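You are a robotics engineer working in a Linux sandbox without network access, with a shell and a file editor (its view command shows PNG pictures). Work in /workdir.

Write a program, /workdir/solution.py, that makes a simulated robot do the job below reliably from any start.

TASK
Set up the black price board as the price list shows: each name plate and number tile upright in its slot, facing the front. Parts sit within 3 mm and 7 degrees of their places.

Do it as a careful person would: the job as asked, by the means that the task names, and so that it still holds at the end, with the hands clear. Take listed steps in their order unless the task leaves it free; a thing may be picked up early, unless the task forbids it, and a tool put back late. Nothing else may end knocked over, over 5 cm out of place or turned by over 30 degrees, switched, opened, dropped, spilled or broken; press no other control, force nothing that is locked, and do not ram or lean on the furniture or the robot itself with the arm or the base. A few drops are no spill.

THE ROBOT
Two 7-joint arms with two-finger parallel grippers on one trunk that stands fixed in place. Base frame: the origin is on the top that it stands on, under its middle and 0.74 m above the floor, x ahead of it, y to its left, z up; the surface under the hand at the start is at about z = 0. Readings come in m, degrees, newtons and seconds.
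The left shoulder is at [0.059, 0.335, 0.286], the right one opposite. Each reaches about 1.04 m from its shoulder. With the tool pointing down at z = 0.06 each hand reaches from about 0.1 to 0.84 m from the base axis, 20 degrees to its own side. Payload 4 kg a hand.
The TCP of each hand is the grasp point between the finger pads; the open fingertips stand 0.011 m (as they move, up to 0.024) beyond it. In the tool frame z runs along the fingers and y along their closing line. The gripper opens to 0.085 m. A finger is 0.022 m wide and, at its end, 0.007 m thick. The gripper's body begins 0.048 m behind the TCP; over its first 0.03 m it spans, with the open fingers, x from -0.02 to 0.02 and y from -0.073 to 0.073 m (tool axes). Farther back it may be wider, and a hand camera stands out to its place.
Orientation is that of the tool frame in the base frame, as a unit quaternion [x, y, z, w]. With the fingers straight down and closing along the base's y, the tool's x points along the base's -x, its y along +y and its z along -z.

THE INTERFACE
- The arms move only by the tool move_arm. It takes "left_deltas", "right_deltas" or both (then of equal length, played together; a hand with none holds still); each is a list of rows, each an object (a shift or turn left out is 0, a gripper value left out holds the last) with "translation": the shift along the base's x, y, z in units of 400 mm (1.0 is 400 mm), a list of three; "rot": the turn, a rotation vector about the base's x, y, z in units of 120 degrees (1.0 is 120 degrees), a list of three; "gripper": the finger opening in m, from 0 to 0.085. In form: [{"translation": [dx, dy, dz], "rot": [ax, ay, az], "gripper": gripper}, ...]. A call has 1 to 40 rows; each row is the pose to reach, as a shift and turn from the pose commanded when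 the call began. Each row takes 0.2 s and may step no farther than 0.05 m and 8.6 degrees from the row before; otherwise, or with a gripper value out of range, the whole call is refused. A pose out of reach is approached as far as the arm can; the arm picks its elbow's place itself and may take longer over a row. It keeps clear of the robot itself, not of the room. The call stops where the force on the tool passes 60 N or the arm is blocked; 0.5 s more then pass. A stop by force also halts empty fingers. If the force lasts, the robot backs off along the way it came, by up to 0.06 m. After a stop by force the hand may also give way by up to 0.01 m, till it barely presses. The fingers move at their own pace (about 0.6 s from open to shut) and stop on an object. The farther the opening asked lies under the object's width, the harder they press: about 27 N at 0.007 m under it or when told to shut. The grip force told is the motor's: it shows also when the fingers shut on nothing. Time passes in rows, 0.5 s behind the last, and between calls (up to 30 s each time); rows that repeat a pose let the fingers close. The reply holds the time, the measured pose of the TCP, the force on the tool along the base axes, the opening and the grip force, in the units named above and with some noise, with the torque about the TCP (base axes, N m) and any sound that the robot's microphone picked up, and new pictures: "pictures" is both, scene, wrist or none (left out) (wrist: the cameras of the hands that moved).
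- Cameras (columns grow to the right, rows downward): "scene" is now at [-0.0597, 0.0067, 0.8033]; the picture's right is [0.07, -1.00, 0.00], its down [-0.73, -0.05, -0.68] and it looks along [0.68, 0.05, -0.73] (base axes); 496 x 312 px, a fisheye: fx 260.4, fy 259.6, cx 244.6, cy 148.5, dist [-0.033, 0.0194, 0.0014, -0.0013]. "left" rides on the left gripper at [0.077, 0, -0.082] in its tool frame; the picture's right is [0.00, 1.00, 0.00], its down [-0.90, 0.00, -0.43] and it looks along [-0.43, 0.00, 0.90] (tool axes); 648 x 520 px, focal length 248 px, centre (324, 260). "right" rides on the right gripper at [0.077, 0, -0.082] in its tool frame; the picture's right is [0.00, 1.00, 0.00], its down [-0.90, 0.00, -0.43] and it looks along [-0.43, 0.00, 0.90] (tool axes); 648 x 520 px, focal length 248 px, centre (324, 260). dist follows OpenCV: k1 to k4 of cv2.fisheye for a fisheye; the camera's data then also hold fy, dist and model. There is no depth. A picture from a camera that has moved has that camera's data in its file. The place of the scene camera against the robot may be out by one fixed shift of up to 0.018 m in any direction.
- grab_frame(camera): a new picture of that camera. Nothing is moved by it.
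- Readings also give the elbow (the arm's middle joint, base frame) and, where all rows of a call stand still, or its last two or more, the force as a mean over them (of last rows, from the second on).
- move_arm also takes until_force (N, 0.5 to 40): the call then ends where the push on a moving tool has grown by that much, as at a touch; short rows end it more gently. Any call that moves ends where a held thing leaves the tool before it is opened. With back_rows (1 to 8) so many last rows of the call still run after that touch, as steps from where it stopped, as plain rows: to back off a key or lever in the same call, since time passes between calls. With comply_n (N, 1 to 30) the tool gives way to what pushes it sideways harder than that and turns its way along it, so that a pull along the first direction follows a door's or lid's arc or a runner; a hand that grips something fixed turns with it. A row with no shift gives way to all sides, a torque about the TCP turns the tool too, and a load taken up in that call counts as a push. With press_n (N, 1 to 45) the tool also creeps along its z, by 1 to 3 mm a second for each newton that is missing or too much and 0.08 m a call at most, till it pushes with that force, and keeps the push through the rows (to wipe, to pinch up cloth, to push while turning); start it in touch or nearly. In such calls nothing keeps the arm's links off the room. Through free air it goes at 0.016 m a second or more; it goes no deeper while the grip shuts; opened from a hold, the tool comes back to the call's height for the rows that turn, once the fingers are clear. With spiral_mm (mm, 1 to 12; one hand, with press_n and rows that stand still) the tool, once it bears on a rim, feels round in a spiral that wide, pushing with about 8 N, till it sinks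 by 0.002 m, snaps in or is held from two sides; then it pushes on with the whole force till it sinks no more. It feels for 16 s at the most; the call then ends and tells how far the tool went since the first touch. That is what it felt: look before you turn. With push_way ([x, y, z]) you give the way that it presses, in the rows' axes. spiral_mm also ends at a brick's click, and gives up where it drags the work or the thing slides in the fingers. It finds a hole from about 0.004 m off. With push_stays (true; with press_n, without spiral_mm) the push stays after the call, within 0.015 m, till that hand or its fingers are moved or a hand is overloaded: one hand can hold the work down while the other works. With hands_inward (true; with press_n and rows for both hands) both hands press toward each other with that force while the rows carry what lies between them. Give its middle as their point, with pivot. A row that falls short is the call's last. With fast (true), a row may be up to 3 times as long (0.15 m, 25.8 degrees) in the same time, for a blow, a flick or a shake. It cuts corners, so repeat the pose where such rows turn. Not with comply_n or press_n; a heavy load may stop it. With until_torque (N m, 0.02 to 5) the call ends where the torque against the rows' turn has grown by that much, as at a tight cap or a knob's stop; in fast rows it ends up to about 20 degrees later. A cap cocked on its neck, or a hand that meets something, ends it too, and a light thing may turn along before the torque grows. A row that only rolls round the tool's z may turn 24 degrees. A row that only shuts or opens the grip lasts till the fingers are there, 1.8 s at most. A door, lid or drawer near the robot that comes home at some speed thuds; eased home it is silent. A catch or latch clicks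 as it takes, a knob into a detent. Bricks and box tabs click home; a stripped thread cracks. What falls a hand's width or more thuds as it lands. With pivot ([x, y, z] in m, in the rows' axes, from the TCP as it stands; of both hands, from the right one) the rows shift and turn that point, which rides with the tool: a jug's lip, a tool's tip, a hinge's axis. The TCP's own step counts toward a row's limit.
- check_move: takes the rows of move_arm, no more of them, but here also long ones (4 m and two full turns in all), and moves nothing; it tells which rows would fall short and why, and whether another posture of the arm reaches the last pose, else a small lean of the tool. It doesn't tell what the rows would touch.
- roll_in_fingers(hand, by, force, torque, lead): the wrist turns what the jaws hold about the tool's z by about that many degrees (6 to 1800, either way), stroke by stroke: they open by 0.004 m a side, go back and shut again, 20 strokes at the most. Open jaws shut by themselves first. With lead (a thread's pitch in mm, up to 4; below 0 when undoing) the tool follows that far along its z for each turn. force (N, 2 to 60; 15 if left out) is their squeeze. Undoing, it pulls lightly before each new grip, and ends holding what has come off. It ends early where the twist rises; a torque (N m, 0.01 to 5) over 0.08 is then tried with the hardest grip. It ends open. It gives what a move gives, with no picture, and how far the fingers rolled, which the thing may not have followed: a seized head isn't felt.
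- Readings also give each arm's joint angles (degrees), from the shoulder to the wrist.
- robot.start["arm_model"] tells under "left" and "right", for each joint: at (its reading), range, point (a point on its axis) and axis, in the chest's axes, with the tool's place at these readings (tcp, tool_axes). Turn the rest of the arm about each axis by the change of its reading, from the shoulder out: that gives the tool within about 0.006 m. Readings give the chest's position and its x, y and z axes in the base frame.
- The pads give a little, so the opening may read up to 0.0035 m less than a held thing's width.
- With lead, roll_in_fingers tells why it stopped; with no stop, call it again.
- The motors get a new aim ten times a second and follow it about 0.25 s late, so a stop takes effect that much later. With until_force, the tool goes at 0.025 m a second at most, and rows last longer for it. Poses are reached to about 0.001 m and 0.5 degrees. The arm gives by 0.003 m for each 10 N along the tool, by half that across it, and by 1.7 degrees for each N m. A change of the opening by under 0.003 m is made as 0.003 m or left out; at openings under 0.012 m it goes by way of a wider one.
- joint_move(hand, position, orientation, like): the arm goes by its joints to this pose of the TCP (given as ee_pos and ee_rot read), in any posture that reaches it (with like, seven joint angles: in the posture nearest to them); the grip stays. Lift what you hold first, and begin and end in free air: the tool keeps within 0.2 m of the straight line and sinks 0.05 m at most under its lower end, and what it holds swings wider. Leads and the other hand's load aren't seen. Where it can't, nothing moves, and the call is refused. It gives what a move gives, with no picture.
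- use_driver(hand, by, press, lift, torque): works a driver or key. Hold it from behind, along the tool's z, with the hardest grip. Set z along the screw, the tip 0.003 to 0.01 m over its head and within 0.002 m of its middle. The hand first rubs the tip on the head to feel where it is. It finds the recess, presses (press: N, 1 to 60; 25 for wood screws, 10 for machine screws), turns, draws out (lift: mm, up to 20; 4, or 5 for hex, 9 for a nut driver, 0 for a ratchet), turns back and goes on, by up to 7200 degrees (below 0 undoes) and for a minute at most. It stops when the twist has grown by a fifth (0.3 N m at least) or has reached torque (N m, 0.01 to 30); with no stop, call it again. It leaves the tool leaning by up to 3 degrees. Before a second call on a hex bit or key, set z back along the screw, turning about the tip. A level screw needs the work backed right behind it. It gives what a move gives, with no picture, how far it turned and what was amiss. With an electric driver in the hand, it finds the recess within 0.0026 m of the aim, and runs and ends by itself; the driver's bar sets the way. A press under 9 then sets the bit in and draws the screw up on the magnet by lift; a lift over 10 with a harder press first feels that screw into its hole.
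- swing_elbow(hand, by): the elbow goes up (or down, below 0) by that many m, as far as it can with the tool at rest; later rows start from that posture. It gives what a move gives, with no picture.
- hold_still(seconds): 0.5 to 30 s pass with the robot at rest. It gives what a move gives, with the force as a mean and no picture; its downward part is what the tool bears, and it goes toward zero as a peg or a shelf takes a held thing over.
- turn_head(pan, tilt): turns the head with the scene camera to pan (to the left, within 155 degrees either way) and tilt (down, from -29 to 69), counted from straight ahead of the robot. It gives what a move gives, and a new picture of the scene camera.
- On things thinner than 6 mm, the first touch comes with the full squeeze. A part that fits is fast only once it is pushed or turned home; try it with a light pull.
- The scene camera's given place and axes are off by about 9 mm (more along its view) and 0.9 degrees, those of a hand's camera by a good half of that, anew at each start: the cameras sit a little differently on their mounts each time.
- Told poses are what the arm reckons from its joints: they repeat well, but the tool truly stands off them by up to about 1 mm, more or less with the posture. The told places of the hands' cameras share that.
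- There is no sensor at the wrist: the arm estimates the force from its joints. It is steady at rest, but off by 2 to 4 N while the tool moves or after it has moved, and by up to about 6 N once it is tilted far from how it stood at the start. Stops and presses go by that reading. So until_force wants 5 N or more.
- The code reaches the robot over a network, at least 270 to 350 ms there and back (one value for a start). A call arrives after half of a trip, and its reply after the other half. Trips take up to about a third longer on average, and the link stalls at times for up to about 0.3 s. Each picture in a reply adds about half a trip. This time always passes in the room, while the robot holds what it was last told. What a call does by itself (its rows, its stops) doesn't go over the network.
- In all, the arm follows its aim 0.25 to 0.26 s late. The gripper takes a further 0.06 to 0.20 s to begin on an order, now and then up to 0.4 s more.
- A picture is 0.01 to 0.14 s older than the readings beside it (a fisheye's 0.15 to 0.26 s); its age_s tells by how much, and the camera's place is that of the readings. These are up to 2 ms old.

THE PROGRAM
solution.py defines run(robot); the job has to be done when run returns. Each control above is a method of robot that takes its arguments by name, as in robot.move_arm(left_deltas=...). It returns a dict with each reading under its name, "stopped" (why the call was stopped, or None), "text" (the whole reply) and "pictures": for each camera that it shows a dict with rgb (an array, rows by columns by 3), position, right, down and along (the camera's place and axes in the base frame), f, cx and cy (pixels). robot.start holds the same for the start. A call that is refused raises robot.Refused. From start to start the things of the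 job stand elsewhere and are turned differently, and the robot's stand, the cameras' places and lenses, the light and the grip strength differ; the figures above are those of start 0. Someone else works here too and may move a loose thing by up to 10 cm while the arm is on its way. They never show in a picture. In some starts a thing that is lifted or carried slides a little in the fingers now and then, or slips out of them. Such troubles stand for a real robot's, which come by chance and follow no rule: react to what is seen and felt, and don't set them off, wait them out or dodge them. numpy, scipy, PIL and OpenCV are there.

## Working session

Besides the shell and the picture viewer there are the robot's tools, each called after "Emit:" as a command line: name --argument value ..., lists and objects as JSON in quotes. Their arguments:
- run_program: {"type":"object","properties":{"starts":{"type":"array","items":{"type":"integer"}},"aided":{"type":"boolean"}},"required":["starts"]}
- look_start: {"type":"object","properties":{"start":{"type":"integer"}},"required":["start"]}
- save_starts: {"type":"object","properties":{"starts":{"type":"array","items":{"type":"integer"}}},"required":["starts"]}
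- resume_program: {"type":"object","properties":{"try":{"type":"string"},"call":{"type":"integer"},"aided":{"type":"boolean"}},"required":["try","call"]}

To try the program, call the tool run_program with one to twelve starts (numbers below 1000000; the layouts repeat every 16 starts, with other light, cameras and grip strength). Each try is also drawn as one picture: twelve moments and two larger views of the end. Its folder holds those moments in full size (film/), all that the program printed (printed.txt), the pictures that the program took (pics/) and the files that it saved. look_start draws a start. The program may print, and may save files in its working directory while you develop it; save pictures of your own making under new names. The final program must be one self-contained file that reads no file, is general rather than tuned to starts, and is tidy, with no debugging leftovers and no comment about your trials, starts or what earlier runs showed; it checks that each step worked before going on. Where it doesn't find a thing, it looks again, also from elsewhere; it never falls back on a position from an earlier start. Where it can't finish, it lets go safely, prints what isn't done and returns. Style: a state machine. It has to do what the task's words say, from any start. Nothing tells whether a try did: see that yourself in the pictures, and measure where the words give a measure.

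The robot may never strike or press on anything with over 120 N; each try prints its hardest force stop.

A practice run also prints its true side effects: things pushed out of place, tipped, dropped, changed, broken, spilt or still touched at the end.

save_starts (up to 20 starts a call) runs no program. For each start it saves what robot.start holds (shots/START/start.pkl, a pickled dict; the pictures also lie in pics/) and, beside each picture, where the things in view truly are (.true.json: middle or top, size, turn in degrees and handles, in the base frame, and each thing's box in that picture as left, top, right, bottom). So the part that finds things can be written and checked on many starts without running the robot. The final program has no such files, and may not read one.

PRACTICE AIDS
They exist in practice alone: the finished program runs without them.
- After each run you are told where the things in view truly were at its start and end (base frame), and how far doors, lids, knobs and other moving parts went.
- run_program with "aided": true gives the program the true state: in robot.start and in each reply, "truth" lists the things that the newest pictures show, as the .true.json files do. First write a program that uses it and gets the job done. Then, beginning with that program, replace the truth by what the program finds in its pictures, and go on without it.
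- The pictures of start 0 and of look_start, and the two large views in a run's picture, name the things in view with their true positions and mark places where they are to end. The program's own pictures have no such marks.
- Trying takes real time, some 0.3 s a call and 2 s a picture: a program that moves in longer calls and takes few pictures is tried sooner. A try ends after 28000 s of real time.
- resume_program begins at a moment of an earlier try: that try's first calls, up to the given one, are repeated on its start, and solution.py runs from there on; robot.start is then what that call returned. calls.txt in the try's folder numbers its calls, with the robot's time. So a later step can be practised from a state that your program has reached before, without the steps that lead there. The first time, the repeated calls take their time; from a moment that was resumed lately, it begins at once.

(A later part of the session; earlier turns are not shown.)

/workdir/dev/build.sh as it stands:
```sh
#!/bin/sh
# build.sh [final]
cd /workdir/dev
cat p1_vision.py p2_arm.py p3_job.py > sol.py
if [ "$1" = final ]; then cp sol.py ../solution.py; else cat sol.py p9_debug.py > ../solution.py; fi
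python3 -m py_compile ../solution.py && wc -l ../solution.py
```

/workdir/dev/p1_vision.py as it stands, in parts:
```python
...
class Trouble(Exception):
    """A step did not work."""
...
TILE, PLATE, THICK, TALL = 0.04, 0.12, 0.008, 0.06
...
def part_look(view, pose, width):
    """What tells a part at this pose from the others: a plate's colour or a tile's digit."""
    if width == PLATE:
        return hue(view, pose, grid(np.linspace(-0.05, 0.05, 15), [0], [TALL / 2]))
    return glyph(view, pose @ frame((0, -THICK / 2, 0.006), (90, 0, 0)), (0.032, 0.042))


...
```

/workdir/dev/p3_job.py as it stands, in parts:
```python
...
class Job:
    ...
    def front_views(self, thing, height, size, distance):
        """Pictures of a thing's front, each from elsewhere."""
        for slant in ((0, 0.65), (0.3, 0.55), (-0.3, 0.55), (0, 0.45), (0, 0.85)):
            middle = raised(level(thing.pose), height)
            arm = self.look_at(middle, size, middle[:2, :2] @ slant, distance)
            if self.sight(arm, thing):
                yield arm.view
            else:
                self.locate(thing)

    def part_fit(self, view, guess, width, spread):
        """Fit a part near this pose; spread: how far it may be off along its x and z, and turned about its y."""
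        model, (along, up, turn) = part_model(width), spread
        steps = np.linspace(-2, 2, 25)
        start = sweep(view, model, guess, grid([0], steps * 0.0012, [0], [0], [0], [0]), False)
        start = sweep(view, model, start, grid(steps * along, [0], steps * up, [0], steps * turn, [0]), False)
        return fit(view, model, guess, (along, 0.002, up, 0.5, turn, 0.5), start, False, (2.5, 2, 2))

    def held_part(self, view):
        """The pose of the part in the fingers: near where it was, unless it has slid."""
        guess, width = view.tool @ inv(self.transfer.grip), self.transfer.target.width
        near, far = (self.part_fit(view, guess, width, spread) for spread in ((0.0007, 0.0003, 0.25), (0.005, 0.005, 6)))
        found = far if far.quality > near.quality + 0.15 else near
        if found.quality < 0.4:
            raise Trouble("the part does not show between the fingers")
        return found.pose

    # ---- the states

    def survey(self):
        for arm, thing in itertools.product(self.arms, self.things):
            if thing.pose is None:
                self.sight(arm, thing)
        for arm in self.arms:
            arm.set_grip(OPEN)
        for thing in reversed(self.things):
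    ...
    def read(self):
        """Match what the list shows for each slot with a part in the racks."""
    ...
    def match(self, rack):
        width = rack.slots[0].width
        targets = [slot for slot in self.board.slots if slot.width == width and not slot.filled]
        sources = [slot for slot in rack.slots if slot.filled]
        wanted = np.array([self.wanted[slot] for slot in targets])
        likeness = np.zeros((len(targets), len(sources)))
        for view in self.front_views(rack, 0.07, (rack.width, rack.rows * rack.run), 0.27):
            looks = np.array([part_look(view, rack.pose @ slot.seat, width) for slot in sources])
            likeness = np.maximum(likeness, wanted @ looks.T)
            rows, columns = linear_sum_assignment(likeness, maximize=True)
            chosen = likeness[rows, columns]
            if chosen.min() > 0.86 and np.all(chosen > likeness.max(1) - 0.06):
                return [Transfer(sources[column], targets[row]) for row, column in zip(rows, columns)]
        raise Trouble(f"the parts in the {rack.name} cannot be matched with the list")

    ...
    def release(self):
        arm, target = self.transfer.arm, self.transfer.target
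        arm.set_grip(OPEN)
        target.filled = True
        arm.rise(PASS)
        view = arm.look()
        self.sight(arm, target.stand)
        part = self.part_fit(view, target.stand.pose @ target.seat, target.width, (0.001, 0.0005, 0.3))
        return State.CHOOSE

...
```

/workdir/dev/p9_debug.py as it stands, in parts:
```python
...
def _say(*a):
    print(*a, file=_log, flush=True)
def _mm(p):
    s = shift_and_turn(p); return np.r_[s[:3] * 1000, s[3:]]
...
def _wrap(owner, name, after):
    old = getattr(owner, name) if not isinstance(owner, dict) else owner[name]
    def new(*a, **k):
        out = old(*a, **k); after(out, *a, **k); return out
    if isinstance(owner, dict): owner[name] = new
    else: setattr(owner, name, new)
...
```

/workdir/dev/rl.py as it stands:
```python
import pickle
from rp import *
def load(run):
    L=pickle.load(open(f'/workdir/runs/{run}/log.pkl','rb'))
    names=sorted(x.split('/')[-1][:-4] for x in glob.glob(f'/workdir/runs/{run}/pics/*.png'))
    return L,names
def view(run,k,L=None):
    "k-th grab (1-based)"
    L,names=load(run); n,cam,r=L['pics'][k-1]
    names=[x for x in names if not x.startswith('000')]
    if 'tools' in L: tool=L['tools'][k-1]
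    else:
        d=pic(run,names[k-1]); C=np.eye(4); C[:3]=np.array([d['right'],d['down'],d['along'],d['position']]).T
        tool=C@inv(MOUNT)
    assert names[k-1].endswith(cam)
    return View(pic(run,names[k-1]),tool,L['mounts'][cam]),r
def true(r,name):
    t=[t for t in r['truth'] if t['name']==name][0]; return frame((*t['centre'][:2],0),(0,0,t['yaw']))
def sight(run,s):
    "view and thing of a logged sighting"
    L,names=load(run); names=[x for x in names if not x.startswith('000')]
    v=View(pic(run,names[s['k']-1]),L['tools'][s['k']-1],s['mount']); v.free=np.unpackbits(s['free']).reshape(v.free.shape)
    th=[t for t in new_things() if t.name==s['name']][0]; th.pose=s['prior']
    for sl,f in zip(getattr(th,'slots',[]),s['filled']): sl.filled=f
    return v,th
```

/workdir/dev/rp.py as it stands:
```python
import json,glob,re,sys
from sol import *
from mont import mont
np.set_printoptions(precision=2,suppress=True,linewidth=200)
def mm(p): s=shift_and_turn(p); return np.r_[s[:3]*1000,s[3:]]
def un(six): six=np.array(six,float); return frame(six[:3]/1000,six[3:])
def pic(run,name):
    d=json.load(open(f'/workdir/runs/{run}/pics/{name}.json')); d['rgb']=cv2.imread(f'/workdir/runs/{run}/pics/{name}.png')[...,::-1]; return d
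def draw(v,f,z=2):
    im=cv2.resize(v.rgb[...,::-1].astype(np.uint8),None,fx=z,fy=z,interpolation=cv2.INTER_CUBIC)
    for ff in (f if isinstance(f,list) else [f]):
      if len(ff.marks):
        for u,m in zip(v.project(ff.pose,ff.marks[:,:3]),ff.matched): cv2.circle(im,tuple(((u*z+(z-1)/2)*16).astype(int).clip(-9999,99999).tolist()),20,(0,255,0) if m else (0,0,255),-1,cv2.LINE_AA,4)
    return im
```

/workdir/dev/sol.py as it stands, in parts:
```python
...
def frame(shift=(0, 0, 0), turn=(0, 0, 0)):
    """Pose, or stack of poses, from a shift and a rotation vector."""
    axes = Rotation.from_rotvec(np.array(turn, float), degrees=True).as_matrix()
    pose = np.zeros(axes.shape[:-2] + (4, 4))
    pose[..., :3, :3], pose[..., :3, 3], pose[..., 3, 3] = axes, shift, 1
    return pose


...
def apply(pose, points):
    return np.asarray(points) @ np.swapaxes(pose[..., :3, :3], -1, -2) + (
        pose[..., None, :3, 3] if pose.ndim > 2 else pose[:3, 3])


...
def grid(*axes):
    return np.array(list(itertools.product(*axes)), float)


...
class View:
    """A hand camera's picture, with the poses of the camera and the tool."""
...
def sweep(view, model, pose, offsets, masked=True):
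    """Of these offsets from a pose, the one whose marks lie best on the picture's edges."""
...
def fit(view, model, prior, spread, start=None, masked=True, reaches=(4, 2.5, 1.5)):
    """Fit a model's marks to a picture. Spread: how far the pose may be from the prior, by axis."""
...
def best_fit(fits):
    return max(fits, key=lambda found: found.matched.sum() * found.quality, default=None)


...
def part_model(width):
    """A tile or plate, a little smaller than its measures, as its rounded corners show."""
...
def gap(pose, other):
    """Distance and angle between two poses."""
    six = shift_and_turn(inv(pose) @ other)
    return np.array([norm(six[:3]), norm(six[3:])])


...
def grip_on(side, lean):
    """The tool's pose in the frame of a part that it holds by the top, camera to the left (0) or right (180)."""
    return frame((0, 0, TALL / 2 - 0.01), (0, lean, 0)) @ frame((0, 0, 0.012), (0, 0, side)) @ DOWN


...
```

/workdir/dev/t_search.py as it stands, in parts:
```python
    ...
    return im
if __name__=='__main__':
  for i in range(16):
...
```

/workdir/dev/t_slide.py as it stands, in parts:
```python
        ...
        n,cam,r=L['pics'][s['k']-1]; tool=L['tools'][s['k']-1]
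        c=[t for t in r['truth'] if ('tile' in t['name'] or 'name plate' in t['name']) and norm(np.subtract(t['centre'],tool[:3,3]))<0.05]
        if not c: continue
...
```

```bash
cd /workdir/dev; cat > t_hand.py <<'E'
from rl import *
import os
def cases():
    for d in sorted(glob.glob('/workdir/runs/01[2345]_start*')):
        run=os.path.basename(d); L,_=load(run)
        for s in L['sights']:
            if s['state']!='AIM': continue
            v,r=view(run,s['k']); tool=v.tool
            c=[t for t in r['truth'] if ('tile' in t['name'] or 'name plate' in t['name']) and norm(np.subtract(t['centre'],tool[:3,3]))<0.05]
            if not c: continue
            t=c[0]; g=inv(s['prior'])@tool; side=0 if g[0,0]<0 else 180
            g=min((grip_on(side,l) for l in range(-24,25,8)),key=lambda q:gap(frame(q[:3,3])@frame(-g[:3,3])@g,q)[1])
            lean=round(np.degrees(np.arcsin(g[0,2]))*(1 if side else -1))
            yield dict(run=run,k=s['k'],rgb=v.rgb.astype(np.uint8),tool=tool,mount=inv(tool)@v.camera,grip=g,lean=lean,width=t['size'][0],true=np.array(t['centre']),tilt=t['tilt'])
if __name__=='__main__':
    C=list(cases()); pickle.dump(C,open('hand.pkl','wb')); print(len(C))
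E
python3 t_hand.py
cat > t_hand2.py <<'E'
from rl import *
C=pickle.load(open('hand.pkl','rb'))
def V(c): return View(dict(rgb=c['rgb'],f=248.,cx=324,cy=260),c['tool'],c['mount'])
def held(view,guess,width):
    model=part_model(width)
    start=sweep(view,model,guess,grid([0],np.linspace(-.0024,.0024,25),[0],[0],[0],[0]),False)
    start=sweep(view,model,start,grid(np.linspace(-.003,.003,13),[0],np.arange(-.02,.0021,.0005),[0],np.linspace(-2,2,5),[0]),False)
    return best_fit(fit(view,model,guess,(.0007,.002,.006,.5,.3,.5),s,False,(2.5,2,2)) for s in (guess,start))
if __name__=='__main__':
  E=[]
  for c in C:
    v=V(c); guess=c['tool']@inv(c['grip']); f=held(v,guess,c['width'])
    tr=apply(inv(guess),c['true'])*1000; e=mm(inv(guess)@f.pose); E.append(np.r_[e[:3]-tr,f.quality])
    if abs(e[2]-tr[2])>2 or abs(e[0]-tr[0])>1.3 or f.quality<.5 or tr[2]<-2: print(c['run'],c['k'],c['width'],c['lean'],'true',tr,'fit',e,'q%.2f'%f.quality,f.matched.sum(),len(f.marks))
  E=np.array(E); print(E.mean(0),E.std(0))
E
python3 t_hand2.py
```

```text
128
012_start0 34 0.04 0 true [ 0.08 -0.36 -0.6 ] fit [ 0.45 -0.24 -0.19 -0.22 -0.5  -0.06] q0.42 37 45
012_start0 39 0.04 8 true [ 0.14 -0.16  1.18] fit [-0.28 -0.27  1.12 -0.24 -0.56 -0.31] q0.42 37 45
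012_start10 28 0.12 -24 true [-1.49 -0.55 -4.96] fit [-0.01 -0.44 -4.85 -0.23  0.68  0.2 ] q0.71 62 77
012_start11 33 0.12 -24 true [0.07 0.37 0.08] fit [-1.4  -0.06 -1.07  0.17 -0.07 -0.3 ] q0.78 71 77
012_start4 46 0.04 -16 true [-0.53 -0.05  1.34] fit [ 0.79 -0.26  0.59  0.07 -0.03 -0.44] q0.58 40 45
012_start4 56 0.04 -24 true [0.71 0.36 0.53] fit [-1.2  -0.26  0.9   0.08 -0.6  -0.68] q0.58 37 45
012_start4 61 0.04 -24 true [-0.02 -0.37  0.47] fit [ 1.6  -0.16 -0.02  0.3  -0.23 -0.2 ] q0.55 38 46
012_start4 76 0.04 -16 true [-1.34 -0.33  0.52] fit [ 0.26 -0.24  0.13  0.17 -0.35 -0.42] q0.58 37 45
013_start13 22 0.12 0 true [-0.75  1.1  -6.69] fit [-0.17 -0.15 -6.76  0.03 -0.03 -0.05] q0.84 73 78
013_start13 27 0.12 -16 true [ 0.37  0.01 -8.56] fit [ 0.1   0.   -8.06 -0.23  0.82  0.11] q0.71 66 80
013_start13 42 0.04 0 true [-0.7  -1.24 -3.41] fit [-0.5   0.24 -2.85  0.38 -0.03 -0.27] q0.70 50 63
013_start13 57 0.04 8 true [-1.41 -1.57  1.87] fit [-0.03  0.23  2.14  0.47  0.46 -0.31] q0.74 52 63
013_start13 66 0.04 0 true [-1.32 -1.68 -0.6 ] fit [ 0.09  0.15  0.7   0.45  0.54 -0.32] q0.71 50 63
013_start13 71 0.04 8 true [-0.4  -1.49 -3.81] fit [ 0.51  0.31 -3.23  0.38  0.86 -0.26] q0.76 54 63
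013_start2 42 0.04 -24 true [-1.03 -0.16  0.17] fit [ 1.39 -0.27  0.2   0.02 -0.54 -0.1 ] q0.84 45 45
013_start3 39 0.04 -16 true [ 0.21 -0.25 -0.26] fit [-1.21  0.07 -0.23 -0.38  0.28 -0.35] q0.65 41 46
013_start3 64 0.04 0 true [ 0.78 -0.66 -4.59] fit [ 0.06  0.08 -4.22  0.02 -0.25 -0.32] q0.58 40 45
013_start3 69 0.04 0 true [ 0.29  0.39 -2.5 ] fit [-0.87  0.21 -3.16 -0.01 -0.37 -0.57] q0.47 38 45
013_start3 76 0.04 8 true [-0.35  0.12 -3.12] fit [-0.32 -0.2  -2.83 -0.09 -0.22 -0.28] q0.68 42 45
013_start6 32 0.04 0 true [1.05 0.03 0.3 ] fit [-0.74  0.77  0.12 -0.29  0.3  -1.08] q0.60 41 47
013_start6 44 0.04 0 true [ -2.94   0.48 -12.2 ] fit [ -2.03  -0.34 -12.61  -0.28  -0.37  -0.3 ] q0.68 39 45
013_start6 54 0.04 0 true [ 1.58 -0.85  0.2 ] fit [-0.96  0.84  0.14 -0.2   0.11 -1.15] q0.60 42 47
013_start6 63 0.04 8 true [ 1.87  0.28 -3.02] fit [ 1.26 -0.31  0.19  0.17  0.19  1.96] q0.56 51 63
013_start6 78 0.04 0 true [-0.61 -0.07 -3.  ] fit [ 0.33 -0.29 -3.26 -0.04 -0.55 -0.63] q0.68 41 45
013_start6 83 0.04 0 true [-0.2   0.41 -2.1 ] fit [ 0.05 -0.29 -2.6  -0.12 -0.45 -0.62] q0.68 41 45
013_start8 83 0.04 -8 true [ 0.81 -0.15  0.36] fit [ 1.19 -0.01 -0.6  -0.09 -0.34  0.21] q0.47 36 45
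013_start8 88 0.04 -8 true [-0.99 -0.73  0.48] fit [ 0.21  0.05  0.    0.09 -0.61  0.19] q0.47 38 45
013_start9 27 0.12 -24 true [ 0.3  -0.06 -4.95] fit [-0.4  -0.13 -5.26  0.02  1.2   0.13] q0.88 75 79
013_start9 37 0.04 0 true [-1.02 -0.08 -3.61] fit [-0.98  0.21 -3.33  0.05  0.04  0.25] q0.63 41 45
013_start9 72 0.04 8 true [-0.19 -0.2  -4.71] fit [ 0.3   0.18 -2.7  -0.   -0.64  0.33] q0.63 41 45
[-0.02  0.16  0.04  0.67] [0.81 0.67 0.59 0.1 ]
```

```bash
cd /workdir/dev; python3 - <<'E'
import re
s=open('p3_job.py').read()
a=s.index('    def part_fit('); b=s.index('    # ---- the states')
s=s[:a]+'''    def held_part(self, view):
        """The pose of the part in the fingers, which may have slid down."""
        guess, model = view.tool @ inv(self.transfer.grip), part_model(self.transfer.target.width)
        sideways, none = np.linspace(-0.003, 0.003, 25), [0]
        start = sweep(view, model, guess, grid(none, sideways, none, none, none, none), False)
        slides = grid(sideways[::2], none, np.arange(-0.02, 0.0021, 0.0005), none, range(-2, 3), none)
        spread = (0.0007, 0.002, 0.006, 0.5, 0.3, 0.5)
        found = best_fit(fit(view, model, guess, spread, pose, False, (2.5, 2, 2))
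                         for pose in (guess, sweep(view, model, start, slides, False)))
        if found.matched.sum() < 0.6 * len(found.marks):
            raise Trouble("the part does not show between the fingers")
        return found.pose

'''+s[b:]
s=s.replace('''        part = self.part_fit(view, target.stand.pose @ target.seat, target.width, (0.001, 0.0005, 0.3))
''','')
s=s.replace("for slant in ((0, 0.65), (0.3, 0.55), (-0.3, 0.55), (0, 0.45), (0, 0.85)):","for slant in ((0, 0.85), (0.35, 0.7), (-0.35, 0.7), (0, 0.6), (0, 1.1)):")
s=s.replace('''            chosen = likeness[rows, columns]
            if chosen.min() > 0.86 and np.all(chosen > likeness.max(1) - 0.06):
''','''            chosen, runner_up = likeness[rows, columns], np.sort(likeness)[:, -2]
            if np.all((chosen > 0.86) & (chosen > likeness.max(1) - 0.06) | (chosen > np.maximum(runner_up + 0.15, 0.75))):
''')
open('p3_job.py','w').write(s)
s=open('p1_vision.py').read()
s=s.replace("frame((0, -THICK / 2, 0.006), (90, 0, 0)), (0.032, 0.042))","frame((0, -THICK / 2, 0.007), (90, 0, 0)), (0.032, 0.04))")
open('p1_vision.py','w').write(s)
s=open('p9_debug.py').read()
s=re.sub(r'_wrap\(Job, "part_fit".*\n','_wrap(Job, "held_part", lambda p, job, view: _say("   part", _mm(job.transfer.grip @ inv(view.tool) @ p)))\n',s)
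open('p9_debug.py','w').write(s)
E
./build.sh
```

```text
1217 ../solution.py
```

Emit:
run_program --starts '[17,23,28,31,16,30]' --aided true

```text
start 17: the program ran to its end; ended at 802 s after 666 calls; force stops 0; side effects: none; picture: runs/014_start17/film.png
truly, at the start (base frame, m): price board middle [0.27, -0.068, 0.062], turned -80.0 degrees; number zero tile middle [0.211, 0.389, 0.04], turned -95.0 degrees; number two tile middle [0.198, 0.227, 0.04], turned -95.0 degrees; number three tile middle [0.269, 0.384, 0.07], turned -95.0 degrees; number four tile middle [0.265, 0.33, 0.07], turned -95.0 degrees; number five tile middle [0.26, 0.276, 0.07], turned -95.0 degrees; number five tile middle [0.255, 0.222, 0.07], turned -95.0 degrees; number seven tile middle [0.322, 0.325, 0.1], turned -95.0 degrees; number eight tile middle [0.318, 0.271, 0.1], turned -95.0 degrees; number nine tile middle [0.313, 0.217, 0.1], turned -95.0 degrees; feta name plate middle [0.377, -0.366, 0.092], turned -97.0 degrees; gouda name plate middle [0.429, -0.372, 0.118], turned -97.0 degrees; brie name plate middle [0.274, -0.353, 0.04], turned -97.0 degrees; price list middle [0.56, 0.021, 0.133], turned -92.0 degrees; number six tile middle [0.327, 0.379, 0.1], turned -95.0 degrees; number rack middle [0.262, 0.303, 0.042], turned -95.0 degrees
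truly, at the end (base frame, m): price board middle [0.27, -0.068, 0.062], turned -80.0 degrees; number zero tile middle [0.211, 0.389, 0.04], turned -95.0 degrees; number two tile middle [0.198, 0.227, 0.04], turned -95.0 degrees; number three tile middle [0.269, 0.384, 0.07], turned -95.0 degrees; number four tile middle [0.265, 0.33, 0.07], turned -95.0 degrees; number five tile middle [0.26, 0.276, 0.07], turned -95.0 degrees; number five tile middle [0.255, 0.222, 0.07], turned -95.0 degrees; number seven tile middle [0.322, 0.325, 0.1], turned -95.0 degrees; number eight tile middle [0.318, 0.271, 0.1], turned -95.0 degrees; number nine tile middle [0.313, 0.217, 0.1], turned -95.0 degrees; feta name plate middle [0.377, -0.366, 0.092], turned -97.0 degrees; gouda name plate middle [0.429, -0.372, 0.118], turned -97.0 degrees; brie name plate middle [0.274, -0.353, 0.04], turned -97.0 degrees; number six tile middle [0.327, 0.379, 0.1], turned -95.0 degrees; cheddar bar middle [0.359, 0.825, 0.038], turned -90.0 degrees; swiss name plate middle [0.326, -0.36, 0.066], turned -97.0 degrees
READ: no hand gets to where it should look from
READ: no hand gets to where it should look from
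READ: no hand gets to where it should look from
READ: no hand gets to where it should look from
READ: no hand gets to where it should look from
READ: no hand gets to where it should look from
READ: no hand gets to where it should look from

start 23: the program ran to its end; ended at 901 s after 770 calls; force stops 0; side effects: none; picture: runs/014_start23/film.png
truly, at the start (base frame, m): price board middle [0.309, 0.042, 0.062], turned -89.0 degrees; number zero tile middle [0.233, 0.449, 0.04], turned -84.0 degrees; number two tile middle [0.25, 0.288, 0.04], turned -84.0 degrees; number three tile middle [0.291, 0.455, 0.07], turned -84.0 degrees; number four tile middle [0.296, 0.401, 0.07], turned -84.0 degrees; number five tile middle [0.302, 0.348, 0.07], turned -84.0 degrees; number five tile middle [0.308, 0.294, 0.07], turned -84.0 degrees; number seven tile middle [0.354, 0.407, 0.1], turned -84.0 degrees; number eight tile middle [0.36, 0.354, 0.1], turned -84.0 degrees; number nine tile middle [0.365, 0.3, 0.1], turned -84.0 degrees; feta name plate middle [0.275, -0.268, 0.092], turned -57.0 degrees; gouda name plate middle [0.318, -0.239, 0.118], turned -57.0 degrees; brie name plate middle [0.188, -0.324, 0.04], turned -57.0 degrees; number six tile middle [0.348, 0.461, 0.1], turned -84.0 degrees; price list middle [0.535, 0.148, 0.133], turned -84.0 degrees; number rack middle [0.299, 0.375, 0.042], turned -84.0 degrees
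truly, at the end (base frame, m): price board middle [0.309, 0.042, 0.062], turned -89.0 degrees; number zero tile middle [0.233, 0.449, 0.04], turned -84.0 degrees; number two tile middle [0.25, 0.288, 0.04], turned -84.0 degrees; number three tile middle [0.291, 0.455, 0.07], turned -84.0 degrees; number four tile middle [0.296, 0.401, 0.07], turned -84.0 degrees; number five tile middle [0.302, 0.348, 0.07], turned -84.0 degrees; number five tile middle [0.308, 0.294, 0.07], turned -84.0 degrees; number seven tile middle [0.354, 0.407, 0.1], turned -84.0 degrees; number eight tile middle [0.36, 0.354, 0.1], turned -84.0 degrees; number nine tile middle [0.365, 0.3, 0.1], turned -84.0 degrees; feta name plate middle [0.275, -0.268, 0.092], turned -57.0 degrees; gouda name plate middle [0.318, -0.239, 0.118], turned -57.0 degrees; brie name plate middle [0.188, -0.324, 0.04], turned -57.0 degrees; number six tile middle [0.348, 0.461, 0.1], turned -84.0 degrees; number one tile middle [0.239, 0.395, 0.04], turned -84.0 degrees; fondue pot middle [0.143, -0.888, 0.041], turned -180.0 degrees
READ: no hand gets to where it should look from
READ: no hand gets to where it should look from
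READ: no hand gets to where it should look from
READ: no hand gets to where it should look from
READ: no hand gets to where it should look from
READ: no hand gets to where it should look from
READ: no hand gets to where it should look from

start 28: the program ran to its end; ended at 356 s after 126 calls; force stops 0; side effects: price feta is still touched; picture: runs/014_start28/film.png
truly, at the start (base frame, m): price board middle [0.221, -0.197, 0.062], turned -91.0 degrees; number zero tile middle [0.196, 0.214, 0.04], turned -100.0 degrees; number two tile middle [0.167, 0.054, 0.04], turned -100.0 degrees; number three tile middle [0.253, 0.203, 0.07], turned -100.0 degrees; number four tile middle [0.244, 0.15, 0.07], turned -100.0 degrees; number five tile middle [0.234, 0.097, 0.07], turned -100.0 degrees; number five tile middle [0.224, 0.044, 0.07], turned -100.0 degrees; number seven tile middle [0.301, 0.14, 0.1], turned -100.0 degrees; number eight tile middle [0.291, 0.087, 0.1], turned -100.0 degrees; number nine tile middle [0.281, 0.033, 0.1], turned -100.0 degrees; gouda name plate middle [0.239, -0.507, 0.118], turned -70.0 degrees; price list middle [0.538, -0.093, 0.133], turned -94.0 degrees; calculator middle [0.558, -0.68, 0.01], turned -102.0 degrees; plate rack middle [0.165, -0.533, 0.051], turned -70.0 degrees; number six tile middle [0.31, 0.193, 0.1], turned -100.0 degrees; number rack middle [0.239, 0.124, 0.042], turned -100.0 degrees
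truly, at the end (base frame, m): price board middle [0.221, -0.197, 0.062], turned -91.0 degrees; number zero tile middle [0.196, 0.214, 0.04], turned -100.0 degrees; number two tile middle [0.167, 0.054, 0.04], turned -100.0 degrees; number three tile middle [0.253, 0.203, 0.07], turned -100.0 degrees; number four tile middle [0.244, 0.15, 0.07], turned -100.0 degrees; number five tile middle [0.234, 0.097, 0.07], turned -100.0 degrees; number five tile middle [0.224, 0.044, 0.07], turned -100.0 degrees; number seven tile middle [0.301, 0.14, 0.1], turned -100.0 degrees; number eight tile middle [0.291, 0.087, 0.1], turned -100.0 degrees; number nine tile middle [0.281, 0.033, 0.1], turned -100.0 degrees; feta name plate middle [0.203, -0.646, 0.308], turned 115.0 degrees; gouda name plate middle [0.239, -0.507, 0.118], turned -70.0 degrees; brie name plate middle [0.092, -0.559, 0.04], turned -70.0 degrees; swiss name plate middle [0.141, -0.542, 0.066], turned -70.0 degrees; edam bar middle [0.243, 0.675, 0.038], turned -90.0 degrees; cheddar bar middle [0.309, 0.675, 0.038], turned -90.0 degrees
AIM: the part met something above its slot
AIM: the part met something above its slot
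AIM: the part met something above its slot
AIM: the part met something above its slot
AIM: the part met something above its slot
AIM: the part met something above its slot
AIM: the part met something above its slot

start 31: the program ran to its end; ended at 649 s after 303 calls; force stops 0; side effects: none; picture: runs/014_start31/film.png
truly, at the start (base frame, m): price board middle [0.351, -0.156, 0.062], turned -85.0 degrees; number zero tile middle [0.214, 0.276, 0.04], turned -97.0 degrees; number two tile middle [0.194, 0.115, 0.04], turned -97.0 degrees; number three tile middle [0.272, 0.269, 0.07], turned -97.0 degrees; number four tile middle [0.265, 0.215, 0.07], turned -97.0 degrees; number five tile middle [0.258, 0.161, 0.07], turned -97.0 degrees; number five tile middle [0.252, 0.108, 0.07], turned -97.0 degrees; number seven tile middle [0.322, 0.208, 0.1], turned -97.0 degrees; number eight tile middle [0.316, 0.154, 0.1], turned -97.0 degrees; number nine tile middle [0.309, 0.101, 0.1], turned -97.0 degrees; feta name plate middle [0.3, -0.485, 0.092], turned -99.0 degrees; gouda name plate middle [0.351, -0.493, 0.118], turned -99.0 degrees; number six tile middle [0.329, 0.261, 0.1], turned -97.0 degrees; number rack middle [0.262, 0.188, 0.042], turned -97.0 degrees; price list middle [0.586, -0.074, 0.133], turned -89.0 degrees; number one tile middle [0.201, 0.169, 0.04], turned -97.0 degrees
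truly, at the end (base frame, m): price board middle [0.351, -0.156, 0.062], turned -85.0 degrees; number zero tile middle [0.304, -0.284, 0.04], turned -85.0 degrees; number two tile middle [0.358, -0.233, 0.07], turned -85.0 degrees; number three tile middle [0.301, -0.238, 0.04], turned -85.0 degrees; number four tile middle [0.416, -0.228, 0.1], turned -85.0 degrees; number five tile middle [0.362, -0.279, 0.07], turned -85.0 degrees; number five tile middle [0.295, -0.178, 0.04], turned -85.0 degrees; number seven tile middle [0.411, -0.169, 0.1], turned -85.0 degrees; number eight tile middle [0.353, -0.173, 0.07], turned -85.0 degrees; number nine tile middle [0.42, -0.274, 0.1], turned -85.0 degrees; feta name plate middle [0.285, -0.063, 0.04], turned -85.0 degrees; gouda name plate middle [0.343, -0.058, 0.07], turned -85.0 degrees; brie name plate middle [0.401, -0.054, 0.1], turned -85.0 degrees; swiss name plate middle [0.248, -0.477, 0.066], turned -99.0 degrees; edam bar middle [0.293, 0.725, 0.038], turned -90.0 degrees; cheddar bar middle [0.359, 0.725, 0.038], turned -90.0 degrees
[1.   0.94 0.9  0.98 1.   0.95 0.91 0.92 1.   0.91 0.94 0.94]

start 16: the program ran to its end; ended at 623 s after 296 calls; force stops 0; side effects: none; picture: runs/014_start16/film.png
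truly, at the start (base frame, m): price board middle [0.347, -0.071, 0.062], turned -93.0 degrees; number zero tile middle [0.179, 0.314, 0.04], turned -58.0 degrees; number two tile middle [0.265, 0.177, 0.04], turned -58.0 degrees; number three tile middle [0.228, 0.345, 0.07], turned -58.0 degrees; number four tile middle [0.257, 0.299, 0.07], turned -58.0 degrees; number five tile middle [0.285, 0.253, 0.07], turned -58.0 degrees; number five tile middle [0.314, 0.207, 0.07], turned -58.0 degrees; number seven tile middle [0.306, 0.33, 0.1], turned -58.0 degrees; number eight tile middle [0.334, 0.284, 0.1], turned -58.0 degrees; number nine tile middle [0.363, 0.238, 0.1], turned -58.0 degrees; feta name plate middle [0.421, -0.387, 0.092], turned -90.0 degrees; gouda name plate middle [0.473, -0.387, 0.118], turned -90.0 degrees; brie name plate middle [0.317, -0.386, 0.04], turned -90.0 degrees; price list middle [0.597, -0.049, 0.133], turned -91.0 degrees; number six tile middle [0.277, 0.375, 0.1], turned -58.0 degrees; number rack middle [0.271, 0.276, 0.042], turned -58.0 degrees
truly, at the end (base frame, m): price board middle [0.347, -0.071, 0.062], turned -93.0 degrees; number zero tile middle [0.283, -0.191, 0.04], turned -93.0 degrees; number two tile middle [0.343, -0.149, 0.07], turned -92.0 degrees; number three tile middle [0.285, -0.145, 0.04], turned -93.0 degrees; number four tile middle [0.4, -0.152, 0.1], turned -93.0 degrees; number five tile middle [0.288, -0.086, 0.04], turned -93.0 degrees; number five tile middle [0.34, -0.195, 0.07], turned -93.0 degrees; number seven tile middle [0.403, -0.092, 0.1], turned -93.0 degrees; number eight tile middle [0.346, -0.089, 0.07], turned -93.0 degrees; number nine tile middle [0.398, -0.198,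 0.1], turned -93.0 degrees; feta name plate middle [0.294, 0.03, 0.04], turned -93.0 degrees; gouda name plate middle [0.352, 0.028, 0.07], turned -93.0 degrees; brie name plate middle [0.41, 0.023, 0.1], turned -93.0 degrees; number six tile middle [0.277, 0.375, 0.1], turned -58.0 degrees; cheddar bar middle [0.359, 0.825, 0.038], turned -90.0 degrees; swiss name plate middle [0.369, -0.387, 0.066], turned -90.0 degrees
[1.   0.91 0.91 0.97 1.   0.95 0.88 0.93 1.   0.95 0.6  0.94]

start 30: the program ran to its end; ended at 691 s after 307 calls; force stops 0; side effects: none; picture: runs/014_start30/film.png
truly, at the start (base frame, m): price board middle [0.36, -0.06, 0.062], turned -89.0 degrees; number zero tile middle [0.201, 0.333, 0.04], turned -72.0 degrees; number two tile middle [0.252, 0.179, 0.04], turned -72.0 degrees; number three tile middle [0.256, 0.351, 0.07], turned -72.0 degrees; number four tile middle [0.273, 0.3, 0.07], turned -72.0 degrees; number five tile middle [0.29, 0.248, 0.07], turned -72.0 degrees; number five tile middle [0.307, 0.197, 0.07], turned -72.0 degrees; number seven tile middle [0.328, 0.318, 0.1], turned -72.0 degrees; number eight tile middle [0.345, 0.266, 0.1], turned -72.0 degrees; number nine tile middle [0.362, 0.215, 0.1], turned -72.0 degrees; feta name plate middle [0.369, -0.392, 0.092], turned -102.0 degrees; gouda name plate middle [0.42, -0.402, 0.118], turned -102.0 degrees; brie name plate middle [0.268, -0.371, 0.04], turned -102.0 degrees; price list middle [0.584, 0.003, 0.133], turned -89.0 degrees; number six tile middle [0.312, 0.369, 0.1], turned -72.0 degrees; number one tile middle [0.235, 0.23, 0.04], turned -72.0 degrees
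truly, at the end (base frame, m): price board middle [0.36, -0.06, 0.062], turned -90.0 degrees; number zero tile middle [0.303, -0.184, 0.04], turned -90.0 degrees; number two tile middle [0.36, -0.137, 0.07], turned -90.0 degrees; number three tile middle [0.302, -0.139, 0.04], turned -90.0 degrees; number four tile middle [0.418, -0.138, 0.1], turned -90.0 degrees; number five tile middle [0.302, -0.078, 0.04], turned -90.0 degrees; number five tile middle [0.361, -0.184, 0.07], turned -90.0 degrees; number seven tile middle [0.418, -0.078, 0.1], turned -89.0 degrees; number eight tile middle [0.36, -0.078, 0.07], turned -90.0 degrees; number nine tile middle [0.419, -0.183, 0.1], turned -90.0 degrees; feta name plate middle [0.301, 0.038, 0.04], turned -90.0 degrees; gouda name plate middle [0.359, 0.038, 0.07], turned -90.0 degrees; brie name plate middle [0.417, 0.039, 0.1], turned -89.0 degrees; number six tile middle [0.312, 0.369, 0.1], turned -72.0 degrees; swiss name plate middle [0.318, -0.381, 0.066], turned -102.0 degrees; plate rack middle [0.344, -0.386, 0.051], turned -102.0 degrees
[1.   0.9  0.94 0.98 1.   0.94 0.89 0.92 1.   0.99 0.95 0.95]
```

```bash
cd /workdir/runs; grep -n -m1 -B28 'TROUBLE READ' 014_start17/debug.txt | cut -c1-260; echo; grep -n -m1 -B14 -A6 'TROUBLE AIM' 014_start28/debug.txt | cut -c1-260; grep -n 'refus\|Refus' 014_start17/calls.txt | head -5; sed -n 60,75p 014_start17/calls.txt | cut -c1-300
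```

```text
50-   sight price list True q0=0.75 qmax=0.81 n=9 [558.68  22.14 -92.45] [-1.1  -1.36  0.12  0.25 -0.39 -0.45]
51-  #30 t=93.4 join right 0 [0.2135, -0.281, 0.1937] w 0.0244 F [-1.4, -0.7, 1.5] j [  16  -12   -1  140    0   52 -137]  
52-  #31 pic right 12
53-   sight plate rack True q0=0.92 qmax=0.92 n=1 [ 351.52 -362.95  -97.05] [ 0.01 -0.48 -0.14 -0.07  0.01 -0.05]
54-   chosen [2 3 0] [1. 1. 1.] 
55-   runner [0.75 0.91 0.78]
56-  #32 t=99.6 join right 0 [0.2065, -0.4603, 0.2766] w 0.0244 F [1.0, -0.4, 1.2] j [-40 -14   2 124   0  70 -49]  
57-  #33 t=103.2 join right 0 [0.1999, -0.6402, 0.3599] w 0.0244 F [-1.3, -1.8, 0.8] j [-56   4  10  93  -1  84   2]  
58-  #34 t=109.2 join left 0 [0.1894, 0.4592, 0.2939] w 0.0236 F [0.5, -1.9, -0.1] j [-31 -24  -1 127   9  69  99]  
59-  #35 t=111.0 join left 0 [0.1897, 0.4591, 0.3438] w 0.0236 F [0.0, -1.9, 0.1] j [-30 -25   0 119   9  79 100]  
60-  #36 t=114.2 join left 0 [0.221, 0.3991, 0.3035] w 0.0236 F [0.6, -2.0, 1.8] j [ -2 -22   0 125  12  75  71]  
61-  #37 t=116.1 join left 0 [0.2214, 0.399, 0.3537] w 0.0236 F [-1.0, -2.1, -0.3] j [ -2 -23   1 116  12  84  72]  
62-  #38 t=119.4 join left 0 [0.2042, 0.3476, 0.2915] w 0.0236 F [0.8, -2.4, 0.0] j [ 31 -33   1 132  18  75  97]  
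63-  #39 t=121.0 join left 0 [0.2019, 0.3401, 0.2932] w 0.0236 F [-1.4, 0.2, 0.6] j [ 37 -32   1 132  18  76  92]  
64-  #40 t=122.7 join left 0 [0.1988, 0.3324, 0.2955] w 0.0236 F [-1.0, 0.1, 0.9] j [ 42 -32   1 132  18  78  87]  
65-  #41 t=124.7 join left 0 [0.2046, 0.3476, 0.3418] w 0.0236 F [0.2, -0.8, -0.7] j [ 31 -33   1 123  17  84 100]  
66-  #42 t=128.1 join left 0 [0.1859, 0.3044, 0.2825] w 0.0236 F [-0.2, -2.1, 2.1] j [ 68 -35   1 136  21  80 106]  
67-  #43 t=129.6 join left 0 [0.1876, 0.2991, 0.281] w 0.0236 F [0.1, -2.1, 0.4] j [ 68 -34   1 135  21  78 106]  
68-  #44 t=131.1 join left 0 [0.1902, 0.2925, 0.2795] w 0.0236 F [0.1, -2.9, 0.0] j [ 68 -33   1 135  21  77 105]  
69-  #45 t=132.9 join left 0 [0.1903, 0.2931, 0.3303] w 0.0236 F [-0.2, -1.6, 1.6] j [ 68 -34   1 126  20  87 109]  
70-  #46 t=140.2 join left 0 [0.1887, 0.3146, 0.2797] w 0.0236 F [-0.6, -2.8, 0.3] j [  1 -24   0 129  -2  75  -6]  
71-  #47 t=142.2 join left 0 [0.15, 0.3192, 0.2686] w 0.0236 F [1.9, -2.2, -0.3] j [ -2 -31   0 134  -2  78  -4]  
72-  #48 t=144.2 join left 0 [0.1885, 0.3144, 0.3291] w 0.0236 F [-0.8, -2.7, -1.7] j [  1 -26   0 121  -2  85  -7]  
73-  #49 t=145.8 join left 0 [0.1502, 0.319, 0.3191] w 0.0236 F [2.3, -1.1, -0.2] j [ -1 -32   0 125  -2  88  -4]  
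74-  #50 t=151.4 join left 0 [0.156, 0.3295, 0.3191] w 0.0236 F [0.7, -1.7, 0.1] j [-48 -34  -1 126 -13  90 -59]  
75-  #51 t=158.8 join left 0 [0.134, 0.3008, 0.3071] w 0.0236 F [0.1, -1.8, 1.1] j [ 39 -28   0 126   4  89  31]  
76-  #52 t=170.3 join left 0 [0.1602, 0.3044, 0.3121] w 0.0236 F [-0.2, -1.3, 0.1] j [ 28 -37   1 128   5  82  97]  
77-  #53 t=177.1 join left 0 [0.1407, 0.2664, 0.2997] w 0.0236 F [-0.1, -0.2, 1.1] j [ 78 -31   1 129  12  85 116]  
78:TROUBLE READ Trouble('no hand gets to where it should look from')

153-   sight price board True q0=0.88 qmax=0.88 n=1 [ 220.66 -198.86  -90.98] [ 1.86 -0.31 -0.1  -0.07 -0.24  0.02]
154-  #86 t=259.5 move right 6 [0.2811, -0.0993, 0.1307] w 0.0241 F [0.9, -0.1, 0.6] j [ 51  21   1 119   6  47  34]  
155-      err [ 0.58  0.35 -0.59] [-0.03  0.2   0.15]
156-  #87 t=261.3 move right 3 [0.281, -0.0994, 0.131] w 0.0081 F [1.2, -0.2, 2.0] j [ 51  21   1 119   6  47  34]  
157-  #88 t=263.1 move right 4 [0.281, -0.0991, 0.149] w 0.0081 F [0.4, 1.3, -1.0] j [ 51  19   0 118   6  50  34]  
158-CARRY cpu=18 
159-  #89 t=264.7 move right 4 [0.2807, -0.0993, 0.2278] w 0.0081 F [0.3, 0.5, -2.0] j [ 50  12   0 110   6  65  36]  
160-  #90 t=266.6 join right 0 [0.1637, -0.0978, 0.2298] w 0.0081 F [1.5, 0.3, -0.4] j [ 70   4   1 118   3  65  19]  
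161-  #91 pic right 26
162-   sight price board True q0=0.93 qmax=0.93 n=1 [ 220.97 -199.35  -90.99] [ 2.35  0.01  0.08 -0.07 -0.26  0.01]
163-AIM cpu=19 
164-  #92 t=268.2 move right 1 [0.1492, -0.0971, 0.2304] w 0.0081 F [0.1, 1.4, -1.4] j [ 71   4   0 119   2  65  17]  
165-  #93 t=274.8 move right 27 [0.1497, -0.0975, 0.1001] w 0.0081 F [1.5, 0.8, 0.2] j [ 71  20  -1 132   4  37  14] stopped in row 27 (right hand): the force on the tool changed by as much as was asked; the commanded pose now lies on the row's line, as far al
166-      err [0.86 0.12 3.08] [ 0.02 -0.17  0.02]
167:TROUBLE AIM Trouble('the part met something above its slot')
168-CARRY cpu=19 
169-  #94 t=277.0 move right 7 [0.1495, -0.0975, 0.2284] w 0.0081 F [1.6, 1.1, -0.2] j [ 69   4  -3 119   3  65  16]  
170-  #95 t=278.2 join right 0 [0.1643, -0.0982, 0.23] w 0.0081 F [0.7, 2.0, -1.3] j [ 67   4  -2 118   3  65  19]  
171-  #96 pic right 27
172-   sight price board True q0=0.89 qmax=0.89 n=1 [ 220.8  -199.78  -91.15] [ 2.79 -0.15  0.11 -0.15 -0.32 -0.15]
173-AIM cpu=19 
60 193.0 s joint_move
61 194.8 s joint_move
62 196.5 s joint_move
63 199.4 s joint_move
64 201.1 s joint_move
65 202.7 s joint_move
66 204.2 s joint_move
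67 206.8 s joint_move
68 208.4 s joint_move
69 209.9 s joint_move
70 211.8 s joint_move
71 220.0 s joint_move
72 221.7 s joint_move
73 223.7 s joint_move
74 225.4 s joint_move
75 230.9 s joint_move
```

```bash
cd /workdir/runs; grep -A1 'as much as was asked' 014_start28/debug.txt | cut -c1-400 | head -8;  grep 'as much as was asked' 014_start28/debug.txt | cut -c1-130; sed -n 100,152p 014_start28/debug.txt | grep -v '^      err' | cut -c1-170; ls 014_start28/film
```

```text
  #93 t=274.8 move right 27 [0.1497, -0.0975, 0.1001] w 0.0081 F [1.5, 0.8, 0.2] j [ 71  20  -1 132   4  37  14] stopped in row 27 (right hand): the force on the tool changed by as much as was asked; the commanded pose now lies on the row's line, as far along as  
      err [0.86 0.12 3.08] [ 0.02 -0.17  0.02]
--
  #98 t=286.5 move right 27 [0.1497, -0.0979, 0.1002] w 0.0081 F [-0.3, 1.3, 1.6] j [ 71  20   0 132   3  37  15] stopped in row 27 (right hand): the force on the tool changed by as much as was asked; the commanded pose now lies on the row's line, as far along as  
      err [ 0.62 -0.15  3.17] [-0.08  0.23 -0.09]
--
  #103 t=298.4 move right 27 [0.1487, -0.0976, 0.1002] w 0.0081 F [0.3, 1.8, 1.3] j [ 72  19   0 132   4  36  14] stopped in row 27 (right hand): the force on the tool changed by as much as was asked; the commanded pose now lies on the row's line, as far along as  
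      err [-0.72 -0.17  2.94] [ 0.17 -0.18  0.47]
  #93 t=274.8 move right 27 [0.1497, -0.0975, 0.1001] w 0.0081 F [1.5, 0.8, 0.2] j [ 71  20  -1 132   4  37  14] stopped in row 27
  #98 t=286.5 move right 27 [0.1497, -0.0979, 0.1002] w 0.0081 F [-0.3, 1.3, 1.6] j [ 71  20   0 132   3  37  15] stopped in row 2
  #103 t=298.4 move right 27 [0.1487, -0.0976, 0.1002] w 0.0081 F [0.3, 1.8, 1.3] j [ 72  19   0 132   4  36  14] stopped in row 2
  #108 t=310.1 move right 27 [0.1486, -0.097, 0.1003] w 0.0081 F [-0.7, 0.9, -0.2] j [ 71  20  -1 132   4  37  14] stopped in row 
  #113 t=321.9 move right 27 [0.1488, -0.0976, 0.1004] w 0.0081 F [1.3, 1.7, 0.1] j [ 72  20   0 132   3  37  15] stopped in row 2
  #118 t=333.5 move right 27 [0.1491, -0.0976, 0.1001] w 0.0081 F [1.2, 1.7, 1.0] j [ 71  20   0 132   4  37  14] stopped in row 2
  #123 t=345.3 move right 27 [0.1491, -0.0979, 0.0997] w 0.0081 F [-0.2, 0.5, 0.8] j [ 71  20   0 132   3  37  15] stopped in row 
  #58 check ['right'] every row is in reach
   grip right [  1.67   0.    31.88  12.56   0.   179.56]
  #59 t=203.2 join right 0 [0.1831, -0.2003, 0.2271] w 0.0237 F [1.1, 2.3, 0.3] j [ 59   4   2 123   7  73 -10]  
  #60 t=209.2 join right 0 [0.1896, -0.5252, 0.1903] w 0.0237 F [2.1, 1.8, 0.1] j [-57   5   2 126  -2  56 -10]  
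  #61 pic right 19
   sight plate rack True q0=0.75 qmax=0.75 n=1 [ 163.99 -531.83  -70.4 ] [-1.45 -0.55 -0.44 -0.03  0.26 -0.4 ]
PICK cpu=18 
  #62 t=212.3 move right 8 [0.1902, -0.5253, 0.1527] w 0.0237 F [0.2, 2.2, -2.7] j [-57  10   2 130  -3  48  -9]  
  #63 pic right 20
   sight plate rack True q0=0.74 qmax=0.74 n=1 [ 164.52 -531.43  -70.43] [-1.64  0.08 -0.58  0.05  0.28 -0.43]
  #64 t=215.0 move right 6 [0.1896, -0.5248, 0.1231] w 0.0237 F [0.1, 1.3, 0.4] j [-57  14   2 133  -3  41  -8]  
  #65 t=216.8 move right 3 [0.1896, -0.5249, 0.1232] w 0.0081 F [0.4, 1.4, 0.6] j [-57  14   2 133  -3  41  -8]  
  #66 t=218.6 move right 4 [0.1895, -0.525, 0.1414] w 0.0081 F [-0.6, 1.4, 0.3] j [-56  12   3 131  -3  45  -9]  
CARRY cpu=18 
  #67 t=220.4 move right 5 [0.1894, -0.5251, 0.2284] w 0.0081 F [-0.9, -0.2, -1.4] j [-55   2   4 121  -2  65 -10]  
  #68 t=227.3 join right 0 [0.2811, -0.1027, 0.2296] w 0.0081 F [0.7, 2.8, -1.5] j [  36    3   -3  119   -7   53 -127]  
  #69 pic right 21
   sight price board True q0=0.91 qmax=0.91 n=1 [ 220.46 -197.96  -91.05] [ 0.97 -0.52 -0.64 -0.15  0.03 -0.05]
AIM cpu=18 
  #70 t=229.0 move right 1 [0.2641, -0.1025, 0.2304] w 0.0081 F [2.1, 1.2, 0.3] j [  38    2   -5  121   -7   52 -129]  
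  #71 t=232.9 move right 15 [0.2644, -0.1027, 0.1568] w 0.0081 F [1.9, 0.6, -2.1] j [  37   10   -5  130   -9   36 -126]  
  #72 pic right 22
   part [ 0.02 -0.    0.1  -0.27  0.17  0.36]
   sight price board True q0=0.88 qmax=0.88 n=1 [ 220.75 -198.26  -91.06] [ 1.27 -0.22 -0.65 -0.15 -0.09 -0.06]
INSERT cpu=18 
  #73 t=235.2 move right 4 [0.2803, -0.1027, 0.1541] w 0.0081 F [1.3, 2.0, -0.1] j [  39   12   -1  128  -10   37 -123]  
  #74 t=236.3 move right 1 [0.2803, -0.1027, 0.1516] w 0.0081 F [1.3, 2.0, -0.7] j [  39   12   -1  128  -10   36 -123]  
  #75 t=237.3 move right 1 [0.2806, -0.1024, 0.1499] w 0.0081 F [0.6, 2.2, -0.2] j [  39   12   -1  128   -9   35 -124]  
  #76 t=240.0 move right 9 [0.2803, -0.1023, 0.1312] w 0.0081 F [0.1, 0.5, 2.4] j [  39   14   -2  130  -10   31 -123]  
RELEASE cpu=18 
  #77 t=242.1 move right 3 [0.2803, -0.1024, 0.1313] w 0.0241 F [0.5, 0.9, 0.2] j [  39   14   -1  130  -10   31 -123]  
  #78 t=243.5 move right 3 [0.2805, -0.1028, 0.1889] w 0.0241 F [2.4, -0.1, -0.2] j [  40    7    0  124   -7   44 -127]  
  #79 pic right 23
   sight price board True q0=0.86 qmax=0.86 n=1 [ 220.7  -198.83  -91.12] [ 1.84 -0.27 -0.15  0.09 -0.14 -0.11]
CHOOSE cpu=18 
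APPROACH cpu=18 (2, -0.098, '->', 0, -0.098)
  #80 check ['right'] right hand would fall short: row 1 (row 1: the arm would meet the robot's body; short by 0.028 m and 87.0 degrees; another posture of the arm reache
  #81 check ['right'] right hand would fall short: row 1 (row 1: the arm would meet the robot's body; short by 0.084 m and 92.0 degrees; another posture of the arm reache
   grip right [-1.67  0.   31.88  0.   -8.    0.  ]
  #82 t=254.0 join right 0 [0.2801, -0.1002, 0.19] w 0.0241 F [2.0, 2.0, 1.1] j [ 50  15  -1 114   6  58  34]  
  #83 pic right 24
   sight price board True q0=0.88 qmax=0.88 n=1 [ 220.76 -198.86  -91.03] [ 1.86 -0.2  -0.15 -0.06 -0.21 -0.03]
PICK cpu=18 
  #84 t=256.8 move right 6 [0.2811, -0.0996, 0.1607] w 0.0241 F [0.9, 1.3, -1.5] j [ 50  18  -2 116   7  53  34]  
  #85 pic right 25
00_0s.png
01_31s.png
02_57s.png
03_80s.png
04_103s.png
05_128s.png
06_146s.png
07_177s.png
08_215s.png
09_254s.png
10_302s.png
11_356s.png
```

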